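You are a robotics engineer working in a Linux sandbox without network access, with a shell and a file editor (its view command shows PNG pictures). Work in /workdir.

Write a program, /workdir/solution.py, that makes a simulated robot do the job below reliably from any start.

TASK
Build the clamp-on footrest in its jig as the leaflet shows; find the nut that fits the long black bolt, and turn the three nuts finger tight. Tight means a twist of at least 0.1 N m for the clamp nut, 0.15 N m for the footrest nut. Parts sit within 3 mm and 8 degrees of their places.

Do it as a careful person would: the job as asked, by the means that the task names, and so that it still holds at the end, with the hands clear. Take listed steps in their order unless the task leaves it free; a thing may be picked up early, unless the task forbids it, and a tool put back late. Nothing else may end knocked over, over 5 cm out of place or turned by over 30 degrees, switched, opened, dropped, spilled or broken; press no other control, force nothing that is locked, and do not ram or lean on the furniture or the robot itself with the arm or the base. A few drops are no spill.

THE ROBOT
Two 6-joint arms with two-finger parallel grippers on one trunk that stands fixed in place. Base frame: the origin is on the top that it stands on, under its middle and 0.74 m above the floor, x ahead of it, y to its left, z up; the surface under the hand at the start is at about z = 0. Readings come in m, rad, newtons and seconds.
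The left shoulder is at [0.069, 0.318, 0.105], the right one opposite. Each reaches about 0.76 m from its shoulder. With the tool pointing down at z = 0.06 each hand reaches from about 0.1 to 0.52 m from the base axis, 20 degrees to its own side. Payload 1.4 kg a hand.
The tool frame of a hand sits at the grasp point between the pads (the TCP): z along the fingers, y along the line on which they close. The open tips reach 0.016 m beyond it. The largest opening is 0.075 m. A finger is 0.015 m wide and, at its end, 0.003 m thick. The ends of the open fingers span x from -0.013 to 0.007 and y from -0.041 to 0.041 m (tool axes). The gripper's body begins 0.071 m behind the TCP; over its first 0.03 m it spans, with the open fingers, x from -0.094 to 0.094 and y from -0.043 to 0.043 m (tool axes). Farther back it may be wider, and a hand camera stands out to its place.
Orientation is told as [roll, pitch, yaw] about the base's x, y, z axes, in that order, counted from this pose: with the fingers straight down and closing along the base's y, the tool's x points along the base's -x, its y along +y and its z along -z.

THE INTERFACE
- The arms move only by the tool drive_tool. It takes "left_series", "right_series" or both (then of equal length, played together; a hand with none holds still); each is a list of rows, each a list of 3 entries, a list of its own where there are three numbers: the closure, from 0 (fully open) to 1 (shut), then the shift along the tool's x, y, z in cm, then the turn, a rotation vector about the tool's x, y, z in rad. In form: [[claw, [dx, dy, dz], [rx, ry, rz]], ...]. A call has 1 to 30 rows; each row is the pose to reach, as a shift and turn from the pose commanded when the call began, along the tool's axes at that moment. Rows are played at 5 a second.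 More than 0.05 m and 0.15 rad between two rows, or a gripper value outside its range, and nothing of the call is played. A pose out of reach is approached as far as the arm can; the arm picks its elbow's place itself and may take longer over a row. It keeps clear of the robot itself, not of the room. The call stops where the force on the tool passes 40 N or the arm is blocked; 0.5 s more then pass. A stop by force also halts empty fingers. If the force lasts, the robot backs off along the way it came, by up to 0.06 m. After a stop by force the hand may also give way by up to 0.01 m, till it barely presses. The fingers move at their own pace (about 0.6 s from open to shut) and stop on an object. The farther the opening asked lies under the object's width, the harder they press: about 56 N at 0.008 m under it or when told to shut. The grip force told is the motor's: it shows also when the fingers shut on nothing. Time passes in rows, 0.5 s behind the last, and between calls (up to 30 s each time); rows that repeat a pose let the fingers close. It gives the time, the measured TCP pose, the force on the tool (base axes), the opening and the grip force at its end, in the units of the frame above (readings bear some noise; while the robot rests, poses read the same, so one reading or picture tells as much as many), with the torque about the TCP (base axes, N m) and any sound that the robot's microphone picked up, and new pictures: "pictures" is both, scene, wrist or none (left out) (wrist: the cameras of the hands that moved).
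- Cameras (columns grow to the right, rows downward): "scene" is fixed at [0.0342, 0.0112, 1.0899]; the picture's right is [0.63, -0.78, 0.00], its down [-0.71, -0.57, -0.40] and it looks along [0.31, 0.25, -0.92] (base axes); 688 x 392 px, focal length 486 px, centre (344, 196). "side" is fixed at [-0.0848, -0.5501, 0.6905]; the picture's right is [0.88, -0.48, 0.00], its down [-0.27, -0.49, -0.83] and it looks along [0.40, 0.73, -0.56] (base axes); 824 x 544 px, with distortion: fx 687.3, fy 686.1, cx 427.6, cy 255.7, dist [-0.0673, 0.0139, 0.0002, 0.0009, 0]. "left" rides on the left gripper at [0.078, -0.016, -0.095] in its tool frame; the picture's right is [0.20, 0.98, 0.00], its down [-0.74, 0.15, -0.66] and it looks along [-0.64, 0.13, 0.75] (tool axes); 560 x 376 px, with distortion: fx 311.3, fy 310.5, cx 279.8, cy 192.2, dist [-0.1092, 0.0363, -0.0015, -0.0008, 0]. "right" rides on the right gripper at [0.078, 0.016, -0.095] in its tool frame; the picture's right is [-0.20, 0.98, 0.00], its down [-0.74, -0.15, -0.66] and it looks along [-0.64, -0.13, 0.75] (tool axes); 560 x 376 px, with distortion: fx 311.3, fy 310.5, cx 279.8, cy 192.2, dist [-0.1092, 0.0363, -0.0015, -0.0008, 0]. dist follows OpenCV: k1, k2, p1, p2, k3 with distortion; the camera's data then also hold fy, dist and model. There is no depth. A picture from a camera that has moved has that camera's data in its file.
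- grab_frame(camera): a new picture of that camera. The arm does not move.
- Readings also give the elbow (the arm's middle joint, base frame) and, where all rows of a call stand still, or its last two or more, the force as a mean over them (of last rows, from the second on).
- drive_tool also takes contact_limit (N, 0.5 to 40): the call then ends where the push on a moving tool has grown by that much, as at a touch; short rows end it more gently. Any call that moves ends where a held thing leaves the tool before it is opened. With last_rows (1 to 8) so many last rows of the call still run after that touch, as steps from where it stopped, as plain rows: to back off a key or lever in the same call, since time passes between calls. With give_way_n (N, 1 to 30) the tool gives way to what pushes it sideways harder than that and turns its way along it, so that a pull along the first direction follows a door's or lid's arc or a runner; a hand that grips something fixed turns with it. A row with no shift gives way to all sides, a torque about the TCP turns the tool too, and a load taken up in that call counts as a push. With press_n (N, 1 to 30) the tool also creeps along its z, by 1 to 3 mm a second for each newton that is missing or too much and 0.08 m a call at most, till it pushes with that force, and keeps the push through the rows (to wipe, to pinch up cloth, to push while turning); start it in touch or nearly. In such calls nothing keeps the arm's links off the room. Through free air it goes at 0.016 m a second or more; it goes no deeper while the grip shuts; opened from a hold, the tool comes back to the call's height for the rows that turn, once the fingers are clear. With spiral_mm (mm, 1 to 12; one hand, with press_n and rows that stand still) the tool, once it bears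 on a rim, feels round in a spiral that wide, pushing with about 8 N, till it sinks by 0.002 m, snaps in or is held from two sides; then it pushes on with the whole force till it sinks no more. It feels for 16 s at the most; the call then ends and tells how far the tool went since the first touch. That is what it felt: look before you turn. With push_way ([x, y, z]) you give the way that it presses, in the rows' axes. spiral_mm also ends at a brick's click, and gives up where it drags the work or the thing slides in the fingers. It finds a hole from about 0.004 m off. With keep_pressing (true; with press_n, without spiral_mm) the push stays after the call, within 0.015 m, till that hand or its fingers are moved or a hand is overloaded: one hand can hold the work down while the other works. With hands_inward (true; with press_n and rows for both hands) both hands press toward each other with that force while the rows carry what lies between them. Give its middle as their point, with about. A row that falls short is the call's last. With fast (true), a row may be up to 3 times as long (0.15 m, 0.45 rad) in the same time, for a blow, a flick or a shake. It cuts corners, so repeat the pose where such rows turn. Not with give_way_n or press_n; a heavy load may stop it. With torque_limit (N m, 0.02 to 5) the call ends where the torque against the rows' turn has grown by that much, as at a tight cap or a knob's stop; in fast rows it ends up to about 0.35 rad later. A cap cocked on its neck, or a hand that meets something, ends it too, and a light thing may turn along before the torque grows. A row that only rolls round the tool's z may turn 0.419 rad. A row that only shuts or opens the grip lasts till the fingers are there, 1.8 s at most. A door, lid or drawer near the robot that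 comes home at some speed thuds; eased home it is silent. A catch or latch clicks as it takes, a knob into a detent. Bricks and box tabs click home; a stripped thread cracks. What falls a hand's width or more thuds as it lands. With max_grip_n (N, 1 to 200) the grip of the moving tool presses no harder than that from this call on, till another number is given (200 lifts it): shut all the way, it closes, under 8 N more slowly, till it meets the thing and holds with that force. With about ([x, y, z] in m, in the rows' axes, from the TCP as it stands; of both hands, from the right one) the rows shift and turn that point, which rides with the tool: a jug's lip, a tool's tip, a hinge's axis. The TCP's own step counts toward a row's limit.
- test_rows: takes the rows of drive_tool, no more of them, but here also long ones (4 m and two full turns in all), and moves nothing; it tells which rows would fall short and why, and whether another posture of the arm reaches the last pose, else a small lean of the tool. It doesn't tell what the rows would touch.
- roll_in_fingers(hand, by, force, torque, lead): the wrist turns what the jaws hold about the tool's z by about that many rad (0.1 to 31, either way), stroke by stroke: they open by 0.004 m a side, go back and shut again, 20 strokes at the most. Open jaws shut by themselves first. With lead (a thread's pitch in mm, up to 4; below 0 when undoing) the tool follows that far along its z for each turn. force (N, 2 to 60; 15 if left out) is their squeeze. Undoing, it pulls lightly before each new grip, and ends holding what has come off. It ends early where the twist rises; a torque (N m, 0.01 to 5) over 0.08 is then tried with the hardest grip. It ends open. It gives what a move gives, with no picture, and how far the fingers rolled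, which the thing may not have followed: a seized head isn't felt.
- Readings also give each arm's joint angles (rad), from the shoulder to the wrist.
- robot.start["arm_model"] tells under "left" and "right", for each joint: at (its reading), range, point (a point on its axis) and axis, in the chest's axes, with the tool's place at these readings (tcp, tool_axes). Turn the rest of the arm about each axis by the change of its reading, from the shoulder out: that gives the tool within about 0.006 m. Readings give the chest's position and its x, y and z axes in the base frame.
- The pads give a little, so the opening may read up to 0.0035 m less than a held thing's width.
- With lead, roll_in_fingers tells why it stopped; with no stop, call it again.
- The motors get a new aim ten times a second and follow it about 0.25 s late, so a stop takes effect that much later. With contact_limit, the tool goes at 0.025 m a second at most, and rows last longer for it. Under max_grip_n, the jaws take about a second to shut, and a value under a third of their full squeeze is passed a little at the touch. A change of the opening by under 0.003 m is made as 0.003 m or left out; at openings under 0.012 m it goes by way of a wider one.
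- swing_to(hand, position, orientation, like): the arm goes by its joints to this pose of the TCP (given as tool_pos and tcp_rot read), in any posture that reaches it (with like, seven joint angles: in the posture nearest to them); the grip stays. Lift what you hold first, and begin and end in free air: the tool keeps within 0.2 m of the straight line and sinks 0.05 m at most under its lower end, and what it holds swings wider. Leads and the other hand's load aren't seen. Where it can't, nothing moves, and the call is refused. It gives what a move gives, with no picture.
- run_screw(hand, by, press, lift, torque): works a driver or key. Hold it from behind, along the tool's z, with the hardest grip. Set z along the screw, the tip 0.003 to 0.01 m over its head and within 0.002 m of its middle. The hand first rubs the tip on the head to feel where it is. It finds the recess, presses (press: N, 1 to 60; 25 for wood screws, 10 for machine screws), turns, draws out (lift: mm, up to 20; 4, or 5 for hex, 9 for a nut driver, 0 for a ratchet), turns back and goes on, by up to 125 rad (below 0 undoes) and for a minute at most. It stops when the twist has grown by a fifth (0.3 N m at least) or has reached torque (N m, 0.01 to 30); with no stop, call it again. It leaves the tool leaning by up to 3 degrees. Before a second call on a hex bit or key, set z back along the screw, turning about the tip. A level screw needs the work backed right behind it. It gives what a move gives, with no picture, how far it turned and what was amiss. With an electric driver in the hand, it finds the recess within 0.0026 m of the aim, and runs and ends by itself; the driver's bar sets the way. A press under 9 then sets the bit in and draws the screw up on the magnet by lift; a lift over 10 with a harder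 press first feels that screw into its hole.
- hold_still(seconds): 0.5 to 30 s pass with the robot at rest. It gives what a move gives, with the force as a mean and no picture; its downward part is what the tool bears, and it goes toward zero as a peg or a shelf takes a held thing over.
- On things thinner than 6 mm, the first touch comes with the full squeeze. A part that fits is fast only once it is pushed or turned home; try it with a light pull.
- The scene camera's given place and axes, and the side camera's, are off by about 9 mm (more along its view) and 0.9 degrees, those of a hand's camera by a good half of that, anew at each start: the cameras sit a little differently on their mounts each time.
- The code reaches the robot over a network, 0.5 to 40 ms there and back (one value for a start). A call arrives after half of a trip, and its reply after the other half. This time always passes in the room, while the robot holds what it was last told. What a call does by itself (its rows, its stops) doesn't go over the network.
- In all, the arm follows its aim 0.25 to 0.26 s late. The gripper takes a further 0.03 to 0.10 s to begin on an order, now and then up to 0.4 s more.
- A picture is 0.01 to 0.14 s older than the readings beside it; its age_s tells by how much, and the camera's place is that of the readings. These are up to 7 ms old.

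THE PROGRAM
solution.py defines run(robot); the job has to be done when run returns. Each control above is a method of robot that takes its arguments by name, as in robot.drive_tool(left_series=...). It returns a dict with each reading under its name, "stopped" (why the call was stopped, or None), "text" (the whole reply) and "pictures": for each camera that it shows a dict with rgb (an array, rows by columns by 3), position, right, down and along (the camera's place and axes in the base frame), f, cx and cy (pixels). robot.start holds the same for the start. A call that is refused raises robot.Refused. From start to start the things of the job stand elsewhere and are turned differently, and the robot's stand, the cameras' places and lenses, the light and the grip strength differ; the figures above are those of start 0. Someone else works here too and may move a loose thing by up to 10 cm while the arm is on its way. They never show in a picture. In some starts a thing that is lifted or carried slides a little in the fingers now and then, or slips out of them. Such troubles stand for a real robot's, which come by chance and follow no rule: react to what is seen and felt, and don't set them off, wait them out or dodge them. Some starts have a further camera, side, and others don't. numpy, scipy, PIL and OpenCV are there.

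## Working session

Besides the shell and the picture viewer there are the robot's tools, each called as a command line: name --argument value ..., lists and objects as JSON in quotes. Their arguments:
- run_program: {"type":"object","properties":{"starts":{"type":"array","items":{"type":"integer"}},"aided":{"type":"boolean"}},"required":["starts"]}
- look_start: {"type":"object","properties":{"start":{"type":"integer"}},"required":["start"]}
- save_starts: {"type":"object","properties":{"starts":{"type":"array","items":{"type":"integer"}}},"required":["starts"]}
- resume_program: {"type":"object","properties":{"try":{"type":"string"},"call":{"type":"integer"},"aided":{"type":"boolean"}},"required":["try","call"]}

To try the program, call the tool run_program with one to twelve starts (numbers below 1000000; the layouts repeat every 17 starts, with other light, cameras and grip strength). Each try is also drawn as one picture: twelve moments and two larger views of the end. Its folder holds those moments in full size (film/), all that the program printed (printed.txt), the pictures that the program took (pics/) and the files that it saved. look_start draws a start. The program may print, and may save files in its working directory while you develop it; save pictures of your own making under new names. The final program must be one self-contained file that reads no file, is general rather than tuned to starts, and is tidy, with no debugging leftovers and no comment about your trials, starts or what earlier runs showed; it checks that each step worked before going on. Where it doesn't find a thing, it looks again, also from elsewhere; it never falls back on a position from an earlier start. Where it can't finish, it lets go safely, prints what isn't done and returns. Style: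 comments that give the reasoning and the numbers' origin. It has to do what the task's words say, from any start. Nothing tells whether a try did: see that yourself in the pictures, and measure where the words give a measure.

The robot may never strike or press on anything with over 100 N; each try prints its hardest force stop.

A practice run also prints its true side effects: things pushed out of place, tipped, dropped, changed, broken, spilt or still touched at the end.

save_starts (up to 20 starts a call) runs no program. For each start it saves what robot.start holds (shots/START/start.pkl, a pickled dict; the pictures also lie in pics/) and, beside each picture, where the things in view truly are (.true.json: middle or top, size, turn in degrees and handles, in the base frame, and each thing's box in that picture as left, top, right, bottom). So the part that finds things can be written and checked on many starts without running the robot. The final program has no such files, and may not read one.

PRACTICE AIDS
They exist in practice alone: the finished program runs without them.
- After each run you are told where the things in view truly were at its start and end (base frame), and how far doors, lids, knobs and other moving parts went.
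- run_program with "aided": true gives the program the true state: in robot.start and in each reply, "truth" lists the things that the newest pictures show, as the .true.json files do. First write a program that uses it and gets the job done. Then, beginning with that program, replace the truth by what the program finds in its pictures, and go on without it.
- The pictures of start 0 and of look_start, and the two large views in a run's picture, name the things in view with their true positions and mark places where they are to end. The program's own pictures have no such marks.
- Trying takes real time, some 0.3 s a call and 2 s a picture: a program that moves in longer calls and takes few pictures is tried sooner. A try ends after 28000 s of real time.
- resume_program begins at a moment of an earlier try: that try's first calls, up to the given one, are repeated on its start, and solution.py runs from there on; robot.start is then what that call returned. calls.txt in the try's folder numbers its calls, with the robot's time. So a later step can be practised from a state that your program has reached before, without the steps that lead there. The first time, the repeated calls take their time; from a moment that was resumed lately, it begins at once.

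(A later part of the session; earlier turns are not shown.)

run_program --starts '[191,192,193,194,195,196,197,198,199,200]'

```text
start 191: the program ran to its end; ended at 2345 s after 1069 calls; force stops 0; side effects: none; picture: runs/040_start191/film.png
truly, at the start (base frame, m): clamp u-bolt middle [0.233, 0.285, 0.033], turned -90.0 degrees; long black footrest bolt middle [0.363, 0.369, 0.053], turned -113.0 degrees; crash bar tube middle [0.13, 0.135, 0.014], turned 4.0 degrees; clamp saddle middle [0.433, 0.28, 0.007], turned 56.0 degrees; footrest bracket middle [0.231, 0.159, 0.012], turned -84.0 degrees; footrest rubber middle [0.471, 0.101, 0.036], turned 73.0 degrees; footrest washer middle [0.466, 0.011, 0.002], turned -81.0 degrees; clamp nut middle [0.329, -0.124, 0.006], turned -173.0 degrees; clamp nut middle [0.149, -0.02, 0.006], turned 33.0 degrees; footrest nut middle [0.257, -0.051, 0.007], turned -105.0 degrees; large bezel middle [0.343, -0.285, 0.007], turned -90.0 degrees; small bezel middle [0.338, -0.203, 0.007], turned -90.0 degrees; speedometer middle [0.25, -0.29, 0.013], turned -90.0 degrees; fuel gauge middle [0.25, -0.211, 0.013], turned -90.0 degrees; warning bulb middle [0.223, -0.366, 0.016], turned -90.0 degrees; warning bulb middle [0.223, -0.408, 0.016], turned -90.0 degrees
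truly, at the end (base frame, m): clamp u-bolt middle [0.348, 0.16, 0.043], turned -91.0 degrees; long black footrest bolt middle [0.348, 0.088, 0.099], turned -95.0 degrees; crash bar tube middle [0.348, 0.16, 0.034], turned 90.0 degrees; clamp saddle middle [0.349, 0.16, 0.049], turned 89.0 degrees; footrest bracket middle [0.349, 0.133, 0.059], turned -91.0 degrees; footrest rubber middle [0.348, 0.088, 0.098], turned 1.0 degrees; footrest washer middle [0.348, 0.088, 0.135], turned -30.0 degrees; clamp nut middle [0.348, 0.141, 0.067], turned 128.0 degrees; clamp nut middle [0.348, 0.179, 0.067], turned 154.0 degrees; footrest nut middle [0.348, 0.088, 0.144], turned -8.0 degrees; warning bulb middle [0.223, -0.45, 0.016], turned -90.0 degrees; warning bulb middle [0.223, -0.408, 0.016], turned -90.0 degrees; warning bulb middle [0.223, -0.366, 0.016], turned -90.0 degrees; speedometer middle [0.25, -0.29, 0.013], turned -90.0 degrees; large bezel middle [0.343, -0.285, 0.007], turned -90.0 degrees; fuel gauge middle [0.25, -0.211, 0.013], turned -90.0 degrees
The footrest is built, and its three nuts are tight.

start 192: the program ran to its end; ended at 1433 s after 673 calls; force stops 0; side effects: none; picture: runs/040_start192/film.png
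truly, at the start (base frame, m): clamp u-bolt middle [0.233, 0.385, 0.033], turned -90.0 degrees; long black footrest bolt middle [0.233, 0.474, 0.053], turned -55.0 degrees; crash bar tube middle [0.362, 0.328, 0.014], turned -80.0 degrees; clamp saddle middle [0.473, 0.432, 0.007], turned 122.0 degrees; footrest bracket middle [0.215, 0.139, 0.009], turned -78.0 degrees; footrest rubber middle [0.414, 0.473, 0.036], turned 4.0 degrees; footrest washer middle [0.392, 0.087, 0.01], turned -129.0 degrees; clamp nut middle [0.144, 0.385, 0.006], turned -47.0 degrees; clamp nut middle [0.055, 0.103, 0.006], turned 19.0 degrees; footrest nut middle [0.113, 0.23, 0.007], turned 171.0 degrees; large bezel middle [0.343, -0.185, 0.007], turned -90.0 degrees; warning bulb middle [0.223, -0.308, 0.016], turned -90.0 degrees; warning bulb middle [0.223, -0.266, 0.016], turned -90.0 degrees; leaflet middle [0.607, -0.355, 0.133], turned -90.0 degrees; speedometer middle [0.25, -0.19, 0.013], turned -90.0 degrees; small bezel middle [0.338, -0.103, 0.007], turned -90.0 degrees
truly, at the end (base frame, m): clamp u-bolt middle [0.348, 0.26, 0.042], turned -90.0 degrees; long black footrest bolt middle [0.348, 0.188, 0.099], turned -150.0 degrees; crash bar tube middle [0.348, 0.26, 0.034], turned -89.0 degrees; clamp saddle middle [0.349, 0.26, 0.049], turned 90.0 degrees; footrest bracket middle [0.349, 0.233, 0.059], turned -91.0 degrees; footrest rubber middle [0.414, 0.473, 0.036], turned 4.0 degrees; footrest washer middle [0.392, 0.087, 0.01], turned -129.0 degrees; clamp nut middle [0.349, 0.241, 0.075], turned 29.0 degrees; clamp nut middle [-0.033, 0.114, 0.006], turned 10.0 degrees; footrest nut middle [0.113, 0.23, 0.007], turned 171.0 degrees; warning bulb middle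 [0.223, -0.35, 0.016], turned -90.0 degrees; warning bulb middle [0.223, -0.308, 0.016], turned -90.0 degrees; warning bulb middle [0.223, -0.266, 0.016], turned -90.0 degrees; friction plate middle [0.275, -0.735, 0.012], turned -90.0 degrees; friction plate middle [0.142, -0.735, 0.012], turned -90.0 degrees; speedometer middle [0.25, -0.19, 0.013], turned -90.0 degrees
truly, parts that move: door lever turns from 0 (shut) to 40 (open) degrees: -0 at the start, -0 to -0 on the way, -0 at the end
Trouble: the left arm stopped: stopped in row 8 (left hand): the held thing left the tool; the commanded pose is now the measured one
Trouble: the left arm stopped: stopped in row 5 (left hand): the held thing left the tool; the commanded pose is now the measured one
Trouble: the clamp nut has moved
Trouble: the left arm stopped: row 1 (row 1: the arm would meet the robot's body; short by 0.009 m and 0.017 rad)
Trouble: the left arm stopped: row 1 (row 1: the arm would meet the robot's body; short by 0.008 m and 0.017 rad)
Trouble: the left arm stopped: row 1 (row 1: the arm would meet the robot's body; short by 0.009 m and 0.017 rad)
Trouble: the left arm stopped: row 1 (row 1: the arm would meet the robot's body; short by 0.009 m and 0.017 rad)
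Trouble: the left arm stopped: row 1 (row 1: the arm would meet the robot's body; short by 0.009 m and 0.017 rad)
Trouble: the left arm stopped: row 1 (row 1: the arm would meet the robot's body; short by 0.009 m and 0.017 rad)
Trouble: the left arm stopped: row 1 (row 1: the arm would meet the robot's body; short by 0.009 m and 0.017 rad)
Stopped: given up after 8 tries
Trouble: the left arm stopped: row 1 (row 1: the arm would meet the robot's body; short by 0.009 m and 0.017 rad)
Trouble: the left arm stopped: row 1 (row 1: the arm would meet the robot's body; short by 0.009 m and 0.017 rad)
Trouble: the left arm stopped: row 1 (row 1: the arm would meet the robot's body; short by 0.009 m and 0.017 rad)
Trouble: the left arm stopped: row 1 (row 1: the arm would meet the robot's body; short by 0.009 m and 0.017 rad)
Trouble: the left arm stopped: row 1 (row 1: the arm would meet the robot's body; short by 0.009 m and 0.017 rad)
Trouble: the left arm stopped: row 1 (row 1: the arm would meet the robot's body; short by 0.009 m and 0.017 rad)
Trouble: the left arm stopped: row 1 (row 1: the arm would meet the robot's body; short by 0.009 m and 0.017 rad)
Trouble: the left arm stopped: row 1 (row 1: the arm would meet the robot's body; short by 0.008 m and 0.017 rad)
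Not done: clamp nut, clamp nut, rubber, washer, footrest nut

start 193: the program ran to its end; ended at 2712 s after 1370 calls; force stops 0; side effects: none; picture: runs/040_start193/film.png
truly, at the start (base frame, m): clamp u-bolt middle [0.233, 0.285, 0.033], turned -90.0 degrees; long black footrest bolt middle [0.24, 0.382, 0.053], turned -120.0 degrees; crash bar tube middle [0.418, 0.356, 0.014], turned -76.0 degrees; clamp saddle middle [0.141, 0.199, 0.007], turned -100.0 degrees; footrest bracket middle [0.251, 0.161, 0.011], turned -86.0 degrees; footrest rubber middle [0.459, 0.082, 0.036], turned 153.0 degrees; footrest washer middle [0.375, 0.016, 0.002], turned -87.0 degrees; clamp nut middle [0.164, 0.34, 0.006], turned 40.0 degrees; clamp nut middle [0.247, 0.008, 0.006], turned 46.0 degrees; footrest nut middle [0.454, -0.05, 0.007], turned -17.0 degrees; large bezel middle [0.343, -0.285, 0.007], turned -90.0 degrees; small bezel middle [0.338, -0.203, 0.007], turned -90.0 degrees; speedometer middle [0.25, -0.29, 0.013], turned -90.0 degrees; fuel gauge middle [0.25, -0.211, 0.013], turned -90.0 degrees; warning bulb middle [0.223, -0.366, 0.016], turned -90.0 degrees; warning bulb middle [0.223, -0.408, 0.016], turned -90.0 degrees
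truly, at the end (base frame, m): clamp u-bolt middle [0.348, 0.16, 0.043], turned -91.0 degrees; long black footrest bolt middle [0.348, 0.088, 0.099], turned 145.0 degrees; crash bar tube middle [0.348, 0.16, 0.034], turned -90.0 degrees; clamp saddle middle [0.349, 0.16, 0.049], turned -91.0 degrees; footrest bracket middle [0.349, 0.133, 0.059], turned -91.0 degrees; footrest rubber middle [0.348, 0.088, 0.098], turned -175.0 degrees; footrest washer middle [0.348, 0.088, 0.135], turned -115.0 degrees; clamp nut middle [0.348, 0.141, 0.067], turned -39.0 degrees; clamp nut middle [0.348, 0.179, 0.067], turned -127.0 degrees; footrest nut middle [0.348, 0.088, 0.144], turned -11.0 degrees; warning bulb middle [0.223, -0.408, 0.016], turned -90.0 degrees; warning bulb middle [0.223, -0.366, 0.016], turned -90.0 degrees; speedometer middle [0.25, -0.29, 0.013], turned -90.0 degrees; large bezel middle [0.343, -0.285, 0.007], turned -90.0 degrees; fuel gauge middle [0.25, -0.211, 0.013], turned -90.0 degrees; small bezel middle [0.338, -0.203, 0.007], turned -90.0 degrees
Trouble: the left hand has come down on something
Trouble: the clamp nut has moved
Trouble: the fingers missed the clamp nut: they read 0.0 mm
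The footrest is built, and its three nuts are tight.

start 194: the program ran to its end; ended at 2484 s after 1083 calls; force stops 0; side effects: none; picture: runs/040_start194/film.png
truly, at the start (base frame, m): clamp u-bolt middle [0.233, 0.585, 0.033], turned -90.0 degrees; long black footrest bolt middle [0.19, 0.564, 0.053], turned -81.0 degrees; crash bar tube middle [0.123, 0.575, 0.014], turned -177.0 degrees; clamp saddle middle [0.15, 0.468, 0.007], turned -82.0 degrees; footrest bracket middle [0.241, 0.318, 0.003], turned -94.0 degrees; footrest rubber middle [0.461, 0.526, 0.036], turned 162.0 degrees; footrest washer middle [0.47, 0.308, 0.002], turned -119.0 degrees; clamp nut middle [0.268, 0.172, 0.006], turned -163.0 degrees; clamp nut middle [0.394, 0.168, 0.006], turned 97.0 degrees; footrest nut middle [0.451, 0.24, 0.007], turned -169.0 degrees; oversize nut middle [0.313, 0.305, 0.008], turned -50.0 degrees; undersize nut middle [0.313, 0.245, 0.007], turned -70.0 degrees; small bezel middle [0.338, 0.097, 0.007], turned -90.0 degrees; leaflet middle [0.607, -0.155, 0.133], turned -90.0 degrees; friction plate middle [0.408, -0.535, 0.012], turned -90.0 degrees; leaflet middle [0.614, 0.468, 0.133], turned -91.0 degrees
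truly, at the end (base frame, m): clamp u-bolt middle [0.348, 0.46, 0.043], turned -90.0 degrees; long black footrest bolt middle [0.348, 0.388, 0.099], turned -35.0 degrees; crash bar tube middle [0.348, 0.46, 0.034], turned 90.0 degrees; clamp saddle middle [0.348, 0.46, 0.049], turned -90.0 degrees; footrest bracket middle [0.348, 0.433, 0.059], turned -91.0 degrees; footrest rubber middle [0.348, 0.388, 0.098], turned 85.0 degrees; footrest washer middle [0.348, 0.388, 0.135], turned -117.0 degrees; clamp nut middle [0.347, 0.441, 0.067], turned -98.0 degrees; clamp nut middle [0.348, 0.479, 0.067], turned 142.0 degrees; footrest nut middle [0.348, 0.388, 0.144], turned -81.0 degrees; friction plate middle [0.275, -0.535, 0.012], turned -90.0 degrees; friction plate middle [0.142, -0.535, 0.012], turned -90.0 degrees; friction plate middle [0.408, -0.535, 0.012], turned -90.0 degrees; lifter plate middle [0.138, -0.646, 0.013], turned -90.0 degrees; oversize nut middle [0.313, 0.305, 0.008], turned -50.0 degrees; undersize nut middle [0.313, 0.245, 0.007], turned -70.0 degrees
Trouble: the clamp nut has moved
Trouble: the left arm stopped: stopped in row 6 (left hand): the held thing left the tool; the commanded pose is now the measured one
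The footrest is built, and its three nuts are tight.

start 195: the program ran to its end; ended at 2352 s after 1112 calls; force stops 0; side effects: none; picture: runs/040_start195/film.png
truly, at the start (base frame, m): clamp u-bolt middle [0.233, 0.285, 0.033], turned -90.0 degrees; long black footrest bolt middle [0.2, 0.35, 0.053], turned -104.0 degrees; crash bar tube middle [0.462, 0.234, 0.014], turned -175.0 degrees; clamp saddle middle [0.323, 0.368, 0.007], turned 6.0 degrees; footrest bracket middle [0.229, 0.13, 0.013], turned -99.0 degrees; footrest rubber middle [0.465, 0.381, 0.036], turned 129.0 degrees; footrest washer middle [0.475, -0.014, 0.002], turned -97.0 degrees; clamp nut middle [0.269, 0.236, 0.006], turned -27.0 degrees; clamp nut middle [0.258, -0.056, 0.006], turned 112.0 degrees; footrest nut middle [0.482, 0.13, 0.007], turned -38.0 degrees; large bezel middle [0.343, -0.285, 0.007], turned -90.0 degrees; small bezel middle [0.338, -0.203, 0.007], turned -90.0 degrees; speedometer middle [0.25, -0.29, 0.013], turned -90.0 degrees; fuel gauge middle [0.25, -0.211, 0.013], turned -90.0 degrees; leaflet middle [0.607, -0.455, 0.133], turned -90.0 degrees; undersize nut middle [0.313, -0.055, 0.007], turned -70.0 degrees
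truly, at the end (base frame, m): clamp u-bolt middle [0.348, 0.16, 0.043], turned -91.0 degrees; long black footrest bolt middle [0.348, 0.088, 0.099], turned 145.0 degrees; crash bar tube middle [0.348, 0.16, 0.034], turned 90.0 degrees; clamp saddle middle [0.349, 0.16, 0.049], turned -91.0 degrees; footrest bracket middle [0.349, 0.133, 0.059], turned -91.0 degrees; footrest rubber middle [0.348, 0.088, 0.098], turned 151.0 degrees; footrest washer middle [0.348, 0.088, 0.135], turned -39.0 degrees; clamp nut middle [0.348, 0.141, 0.067], turned -142.0 degrees; clamp nut middle [0.349, 0.179, 0.067], turned 135.0 degrees; footrest nut middle [0.348, 0.088, 0.144], turned -129.0 degrees; warning bulb middle [0.223, -0.45, 0.016], turned -90.0 degrees; warning bulb middle [0.223, -0.408, 0.016], turned -90.0 degrees; warning bulb middle [0.223, -0.366, 0.016], turned -90.0 degrees; speedometer middle [0.25, -0.29, 0.013], turned -90.0 degrees; large bezel middle [0.343, -0.285, 0.007], turned -90.0 degrees; fuel gauge middle [0.25, -0.211, 0.013], turned -90.0 degrees
Trouble: the tube has moved
The footrest is built, and its three nuts are tight.

start 196: the program ran to its end; ended at 2398 s after 1154 calls; force stops 0; side effects: none; picture: runs/040_start196/film.png
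truly, at the start (base frame, m): clamp u-bolt middle [0.233, 0.285, 0.033], turned -90.0 degrees; long black footrest bolt middle [0.148, 0.335, 0.053], turned -119.0 degrees; crash bar tube middle [0.447, 0.186, 0.014], turned 9.0 degrees; clamp saddle middle [0.358, 0.345, 0.007], turned 158.0 degrees; footrest bracket middle [0.211, 0.049, 0.009], turned -94.0 degrees; footrest rubber middle [0.265, 0.391, 0.036], turned 131.0 degrees; footrest washer middle [0.382, -0.003, 0.008], turned -90.0 degrees; clamp nut middle [0.451, 0.097, 0.006], turned -62.0 degrees; footrest nut middle [0.453, -0.125, 0.007], turned -40.0 degrees; large bezel middle [0.343, -0.285, 0.007], turned -90.0 degrees; small bezel middle [0.338, -0.203, 0.007], turned -90.0 degrees; speedometer middle [0.25, -0.29, 0.013], turned -90.0 degrees; fuel gauge middle [0.25, -0.211, 0.013], turned -90.0 degrees; warning bulb middle [0.223, -0.366, 0.016], turned -90.0 degrees; warning bulb middle [0.223, -0.408, 0.016], turned -90.0 degrees; leaflet middle [0.607, -0.455, 0.133], turned -90.0 degrees
truly, at the end (base frame, m): clamp u-bolt middle [0.348, 0.159, 0.043], turned -90.0 degrees; long black footrest bolt middle [0.348, 0.088, 0.099], turned -155.0 degrees; crash bar tube middle [0.347, 0.16, 0.034], turned 90.0 degrees; clamp saddle middle [0.348, 0.16, 0.049], turned 90.0 degrees; footrest bracket middle [0.349, 0.133, 0.059], turned -90.0 degrees; footrest rubber middle [0.348, 0.088, 0.098], turned 118.0 degrees; footrest washer middle [0.348, 0.088, 0.135], turned -130.0 degrees; clamp nut middle [0.348, 0.141, 0.067], turned -40.0 degrees; clamp nut middle [0.348, 0.179, 0.067], turned 96.0 degrees; footrest nut middle [0.348, 0.088, 0.144], turned -81.0 degrees; warning bulb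 middle [0.223, -0.408, 0.016], turned -90.0 degrees; warning bulb middle [0.223, -0.366, 0.016], turned -90.0 degrees; speedometer middle [0.25, -0.29, 0.013], turned -90.0 degrees; large bezel middle [0.343, -0.285, 0.007], turned -90.0 degrees; fuel gauge middle [0.25, -0.211, 0.013], turned -90.0 degrees; small bezel middle [0.338, -0.203, 0.007], turned -90.0 degrees
Trouble: the footrest nut has moved
The footrest is built, and its three nuts are tight.

start 197: the program ran to its end; ended at 2767 s after 1061 calls; force stops 0; side effects: none; picture: runs/040_start197/film.png
truly, at the start (base frame, m): clamp u-bolt middle [0.183, 0.235, 0.033], turned -90.0 degrees; long black footrest bolt middle [0.268, 0.298, 0.053], turned -87.0 degrees; crash bar tube middle [0.073, 0.109, 0.014], turned -127.0 degrees; clamp saddle middle [0.354, 0.31, 0.007], turned 133.0 degrees; footrest bracket middle [0.178, 0.052, 0.012], turned -108.0 degrees; footrest rubber middle [0.33, 0.172, 0.036], turned 145.0 degrees; footrest washer middle [0.336, -0.104, 0.002], turned -88.0 degrees; clamp nut middle [0.27, 0.199, 0.006], turned 162.0 degrees; clamp nut middle [0.156, -0.092, 0.006], turned -141.0 degrees; footrest nut middle [0.457, -0.151, 0.007], turned -95.0 degrees; large bezel middle [0.293, -0.335, 0.007], turned -90.0 degrees; small bezel middle [0.288, -0.253, 0.007], turned -90.0 degrees; leaflet middle [0.515, 0.147, 0.133], turned -91.0 degrees; fuel gauge middle [0.2, -0.261, 0.013], turned -90.0 degrees; speedometer middle [0.2, -0.34, 0.013], turned -90.0 degrees; undersize nut middle [0.263, -0.105, 0.007], turned -70.0 degrees
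truly, at the end (base frame, m): clamp u-bolt middle [0.298, 0.11, 0.043], turned -91.0 degrees; long black footrest bolt middle [0.298, 0.038, 0.099], turned 151.0 degrees; crash bar tube middle [0.299, 0.11, 0.034], turned -91.0 degrees; clamp saddle middle [0.298, 0.11, 0.049], turned 89.0 degrees; footrest bracket middle [0.298, 0.083, 0.059], turned -91.0 degrees; footrest rubber middle [0.297, 0.037, 0.098], turned 44.0 degrees; footrest washer middle [0.297, 0.038, 0.135], turned -132.0 degrees; clamp nut middle [0.298, 0.091, 0.067], turned 86.0 degrees; clamp nut middle [0.298, 0.129, 0.067], turned -145.0 degrees; footrest nut middle [0.457, -0.151, 0.007], turned -95.0 degrees; warning bulb middle [0.173, -0.458, 0.016], turned -90.0 degrees; warning bulb middle [0.173, -0.416, 0.016], turned -90.0 degrees; speedometer middle [0.2, -0.34, 0.013], turned -90.0 degrees; large bezel middle [0.293, -0.335, 0.007], turned -90.0 degrees; fuel gauge middle [0.2, -0.261, 0.013], turned -90.0 degrees; small bezel middle [0.288, -0.253, 0.007], turned -90.0 degrees
Trouble: the footrest nut is out of reach
Trouble: the footrest nut is out of reach
Trouble: the footrest nut is out of reach
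Trouble: the footrest nut is out of reach
Trouble: the footrest nut is out of reach
Trouble: the footrest nut is out of reach
Trouble: the footrest nut is out of reach
Trouble: the footrest nut is out of reach
Stopped: given up after 8 tries
Not done: footrest nut

start 198: the program ran to its end; ended at 2340 s after 1019 calls; force stops 0; side effects: none; picture: runs/040_start198/film.png
truly, at the start (base frame, m): clamp u-bolt middle [0.233, 0.285, 0.033], turned -90.0 degrees; long black footrest bolt middle [0.19, 0.361, 0.053], turned -107.0 degrees; crash bar tube middle [0.119, 0.081, 0.014], turned -28.0 degrees; clamp saddle middle [0.468, 0.18, 0.007], turned -72.0 degrees; footrest bracket middle [0.242, 0.046, 0.009], turned -76.0 degrees; footrest rubber middle [0.285, 0.376, 0.036], turned 148.0 degrees; footrest washer middle [0.417, -0.033, 0.002], turned -103.0 degrees; clamp nut middle [0.194, 0.201, 0.006], turned -80.0 degrees; clamp nut middle [0.286, -0.14, 0.006], turned -169.0 degrees; footrest nut middle [0.2, -0.052, 0.007], turned -62.0 degrees; large bezel middle [0.343, -0.285, 0.007], turned -90.0 degrees; small bezel middle [0.338, -0.203, 0.007], turned -90.0 degrees; speedometer middle [0.25, -0.29, 0.013], turned -90.0 degrees; fuel gauge middle [0.25, -0.211, 0.013], turned -90.0 degrees; warning bulb middle [0.223, -0.366, 0.016], turned -90.0 degrees; warning bulb middle [0.223, -0.408, 0.016], turned -90.0 degrees
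truly, at the end (base frame, m): clamp u-bolt middle [0.348, 0.16, 0.043], turned -90.0 degrees; long black footrest bolt middle [0.348, 0.088, 0.099], turned 145.0 degrees; crash bar tube middle [0.348, 0.16, 0.034], turned 90.0 degrees; clamp saddle middle [0.348, 0.16, 0.049], turned -91.0 degrees; footrest bracket middle [0.348, 0.133, 0.059], turned -90.0 degrees; footrest rubber middle [0.348, 0.088, 0.098], turned 119.0 degrees; footrest washer middle [0.348, 0.087, 0.135], turned -44.0 degrees; clamp nut middle [0.347, 0.141, 0.067], turned -75.0 degrees; clamp nut middle [0.348, 0.179, 0.067], turned -152.0 degrees; footrest nut middle [0.348, 0.088, 0.144], turned -127.0 degrees; warning bulb middle [0.223, -0.45, 0.016], turned -90.0 degrees; warning bulb middle [0.223, -0.408, 0.016], turned -90.0 degrees; warning bulb middle [0.223, -0.366, 0.016], turned -90.0 degrees; speedometer middle [0.25, -0.29, 0.013], turned -90.0 degrees; large bezel middle [0.343, -0.285, 0.007], turned -90.0 degrees; fuel gauge middle [0.25, -0.211, 0.013], turned -90.0 degrees
The footrest is built, and its three nuts are tight.

start 199: the program ran to its end; ended at 3259 s after 1502 calls; force stops 0; side effects: none; picture: runs/040_start199/film.png
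truly, at the start (base frame, m): clamp u-bolt middle [0.233, 0.285, 0.033], turned -90.0 degrees; long black footrest bolt middle [0.277, 0.351, 0.053], turned -89.0 degrees; crash bar tube middle [0.231, 0.226, 0.014], turned 94.0 degrees; clamp saddle middle [0.081, 0.172, 0.007], turned -135.0 degrees; footrest bracket middle [0.204, 0.071, 0.01], turned -79.0 degrees; footrest rubber middle [0.347, 0.347, 0.036], turned 85.0 degrees; footrest washer middle [0.398, -0.054, 0.002], turned -90.0 degrees; clamp nut middle [0.321, -0.133, 0.006], turned -18.0 degrees; clamp nut middle [0.406, -0.13, 0.006], turned 10.0 degrees; footrest nut middle [0.447, -0.05, 0.007], turned 163.0 degrees; large bezel middle [0.343, -0.285, 0.007], turned -90.0 degrees; small bezel middle [0.338, -0.203, 0.007], turned -90.0 degrees; speedometer middle [0.25, -0.29, 0.013], turned -90.0 degrees; fuel gauge middle [0.25, -0.211, 0.013], turned -90.0 degrees; warning bulb middle [0.223, -0.366, 0.016], turned -90.0 degrees; warning bulb middle [0.223, -0.408, 0.016], turned -90.0 degrees
truly, at the end (base frame, m): clamp u-bolt middle [0.348, 0.159, 0.043], turned -90.0 degrees; long black footrest bolt middle [0.348, 0.088, 0.099], turned -155.0 degrees; crash bar tube middle [0.349, 0.159, 0.034], turned 90.0 degrees; clamp saddle middle [0.349, 0.159, 0.049], turned -90.0 degrees; footrest bracket middle [0.349, 0.133, 0.059], turned -91.0 degrees; footrest rubber middle [0.348, 0.088, 0.098], turned 129.0 degrees; footrest washer middle [0.348, 0.088, 0.135], turned -111.0 degrees; clamp nut middle [0.348, 0.141, 0.067], turned 40.0 degrees; clamp nut middle [0.348, 0.179, 0.067], turned 33.0 degrees; footrest nut middle [0.348, 0.088, 0.144], turned 174.0 degrees; warning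 bulb middle [0.223, -0.408, 0.016], turned -90.0 degrees; warning bulb middle [0.223, -0.366, 0.016], turned -90.0 degrees; speedometer middle [0.25, -0.29, 0.013], turned -90.0 degrees; large bezel middle [0.343, -0.285, 0.007], turned -90.0 degrees; fuel gauge middle [0.25, -0.211, 0.013], turned -90.0 degrees; small bezel middle [0.338, -0.203, 0.007], turned -90.0 degrees
Trouble: the left arm stopped: stopped in row 14 (left hand): the held thing left the tool; the commanded pose is now the measured one
Trouble: something is in the fingers' way at the bracket
Trouble: the bracket does not go down
Trouble: the bracket has moved
Trouble: the fingers missed the clamp nut: they read 15.8 mm
The footrest is built, and its three nuts are tight.

start 200: the program ran to its end; ended at 2393 s after 1059 calls; force stops 0; side effects: none; picture: runs/040_start200/film.png
truly, at the start (base frame, m): clamp u-bolt middle [0.233, 0.585, 0.033], turned -90.0 degrees; long black footrest bolt middle [0.102, 0.567, 0.053], turned -113.0 degrees; crash bar tube middle [0.147, 0.463, 0.014], turned 15.0 degrees; clamp saddle middle [0.301, 0.663, 0.007], turned 79.0 degrees; footrest bracket middle [0.235, 0.422, 0.013], turned -89.0 degrees; footrest rubber middle [0.436, 0.554, 0.036], turned 122.0 degrees; footrest washer middle [0.438, 0.33, 0.002], turned -117.0 degrees; clamp nut middle [0.418, 0.174, 0.006], turned 45.0 degrees; clamp nut middle [0.447, 0.246, 0.006], turned 163.0 degrees; footrest nut middle [0.116, 0.375, 0.007], turned -175.0 degrees; leaflet middle [0.607, -0.155, 0.133], turned -90.0 degrees; friction plate middle [0.408, -0.535, 0.012], turned -90.0 degrees; warning bulb middle [0.223, -0.066, 0.016], turned -90.0 degrees; large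 bezel middle [0.343, 0.015, 0.007], turned -90.0 degrees; speedometer middle [0.25, 0.01, 0.013], turned -90.0 degrees; small bezel middle [0.338, 0.097, 0.007], turned -90.0 degrees
truly, at the end (base frame, m): clamp u-bolt middle [0.348, 0.46, 0.043], turned -90.0 degrees; long black footrest bolt middle [0.348, 0.388, 0.099], turned -155.0 degrees; crash bar tube middle [0.349, 0.459, 0.034], turned -90.0 degrees; clamp saddle middle [0.348, 0.459, 0.049], turned 90.0 degrees; footrest bracket middle [0.348, 0.433, 0.059], turned -91.0 degrees; footrest rubber middle [0.348, 0.387, 0.098], turned 45.0 degrees; footrest washer middle [0.348, 0.388, 0.135], turned -174.0 degrees; clamp nut middle [0.348, 0.441, 0.067], turned 16.0 degrees; clamp nut middle [0.348, 0.479, 0.067], turned 109.0 degrees; footrest nut middle [0.348, 0.388, 0.144], turned 112.0 degrees; friction plate middle [0.275, -0.535, 0.012], turned -90.0 degrees; friction plate middle [0.142, -0.535, 0.012], turned -90.0 degrees; friction plate middle [0.408, -0.535, 0.012], turned -90.0 degrees; lifter plate middle [0.138, -0.646, 0.013], turned -90.0 degrees; oversize nut middle [0.313, 0.305, 0.008], turned -50.0 degrees; undersize nut middle [0.313, 0.245, 0.007], turned -70.0 degrees
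truly, parts that move: light switch rocker turns from -7 (shut) to 7 (open) degrees: 7 at the start, 7 to 7 on the way, 7 at the end
The footrest is built, and its three nuts are tight.
```

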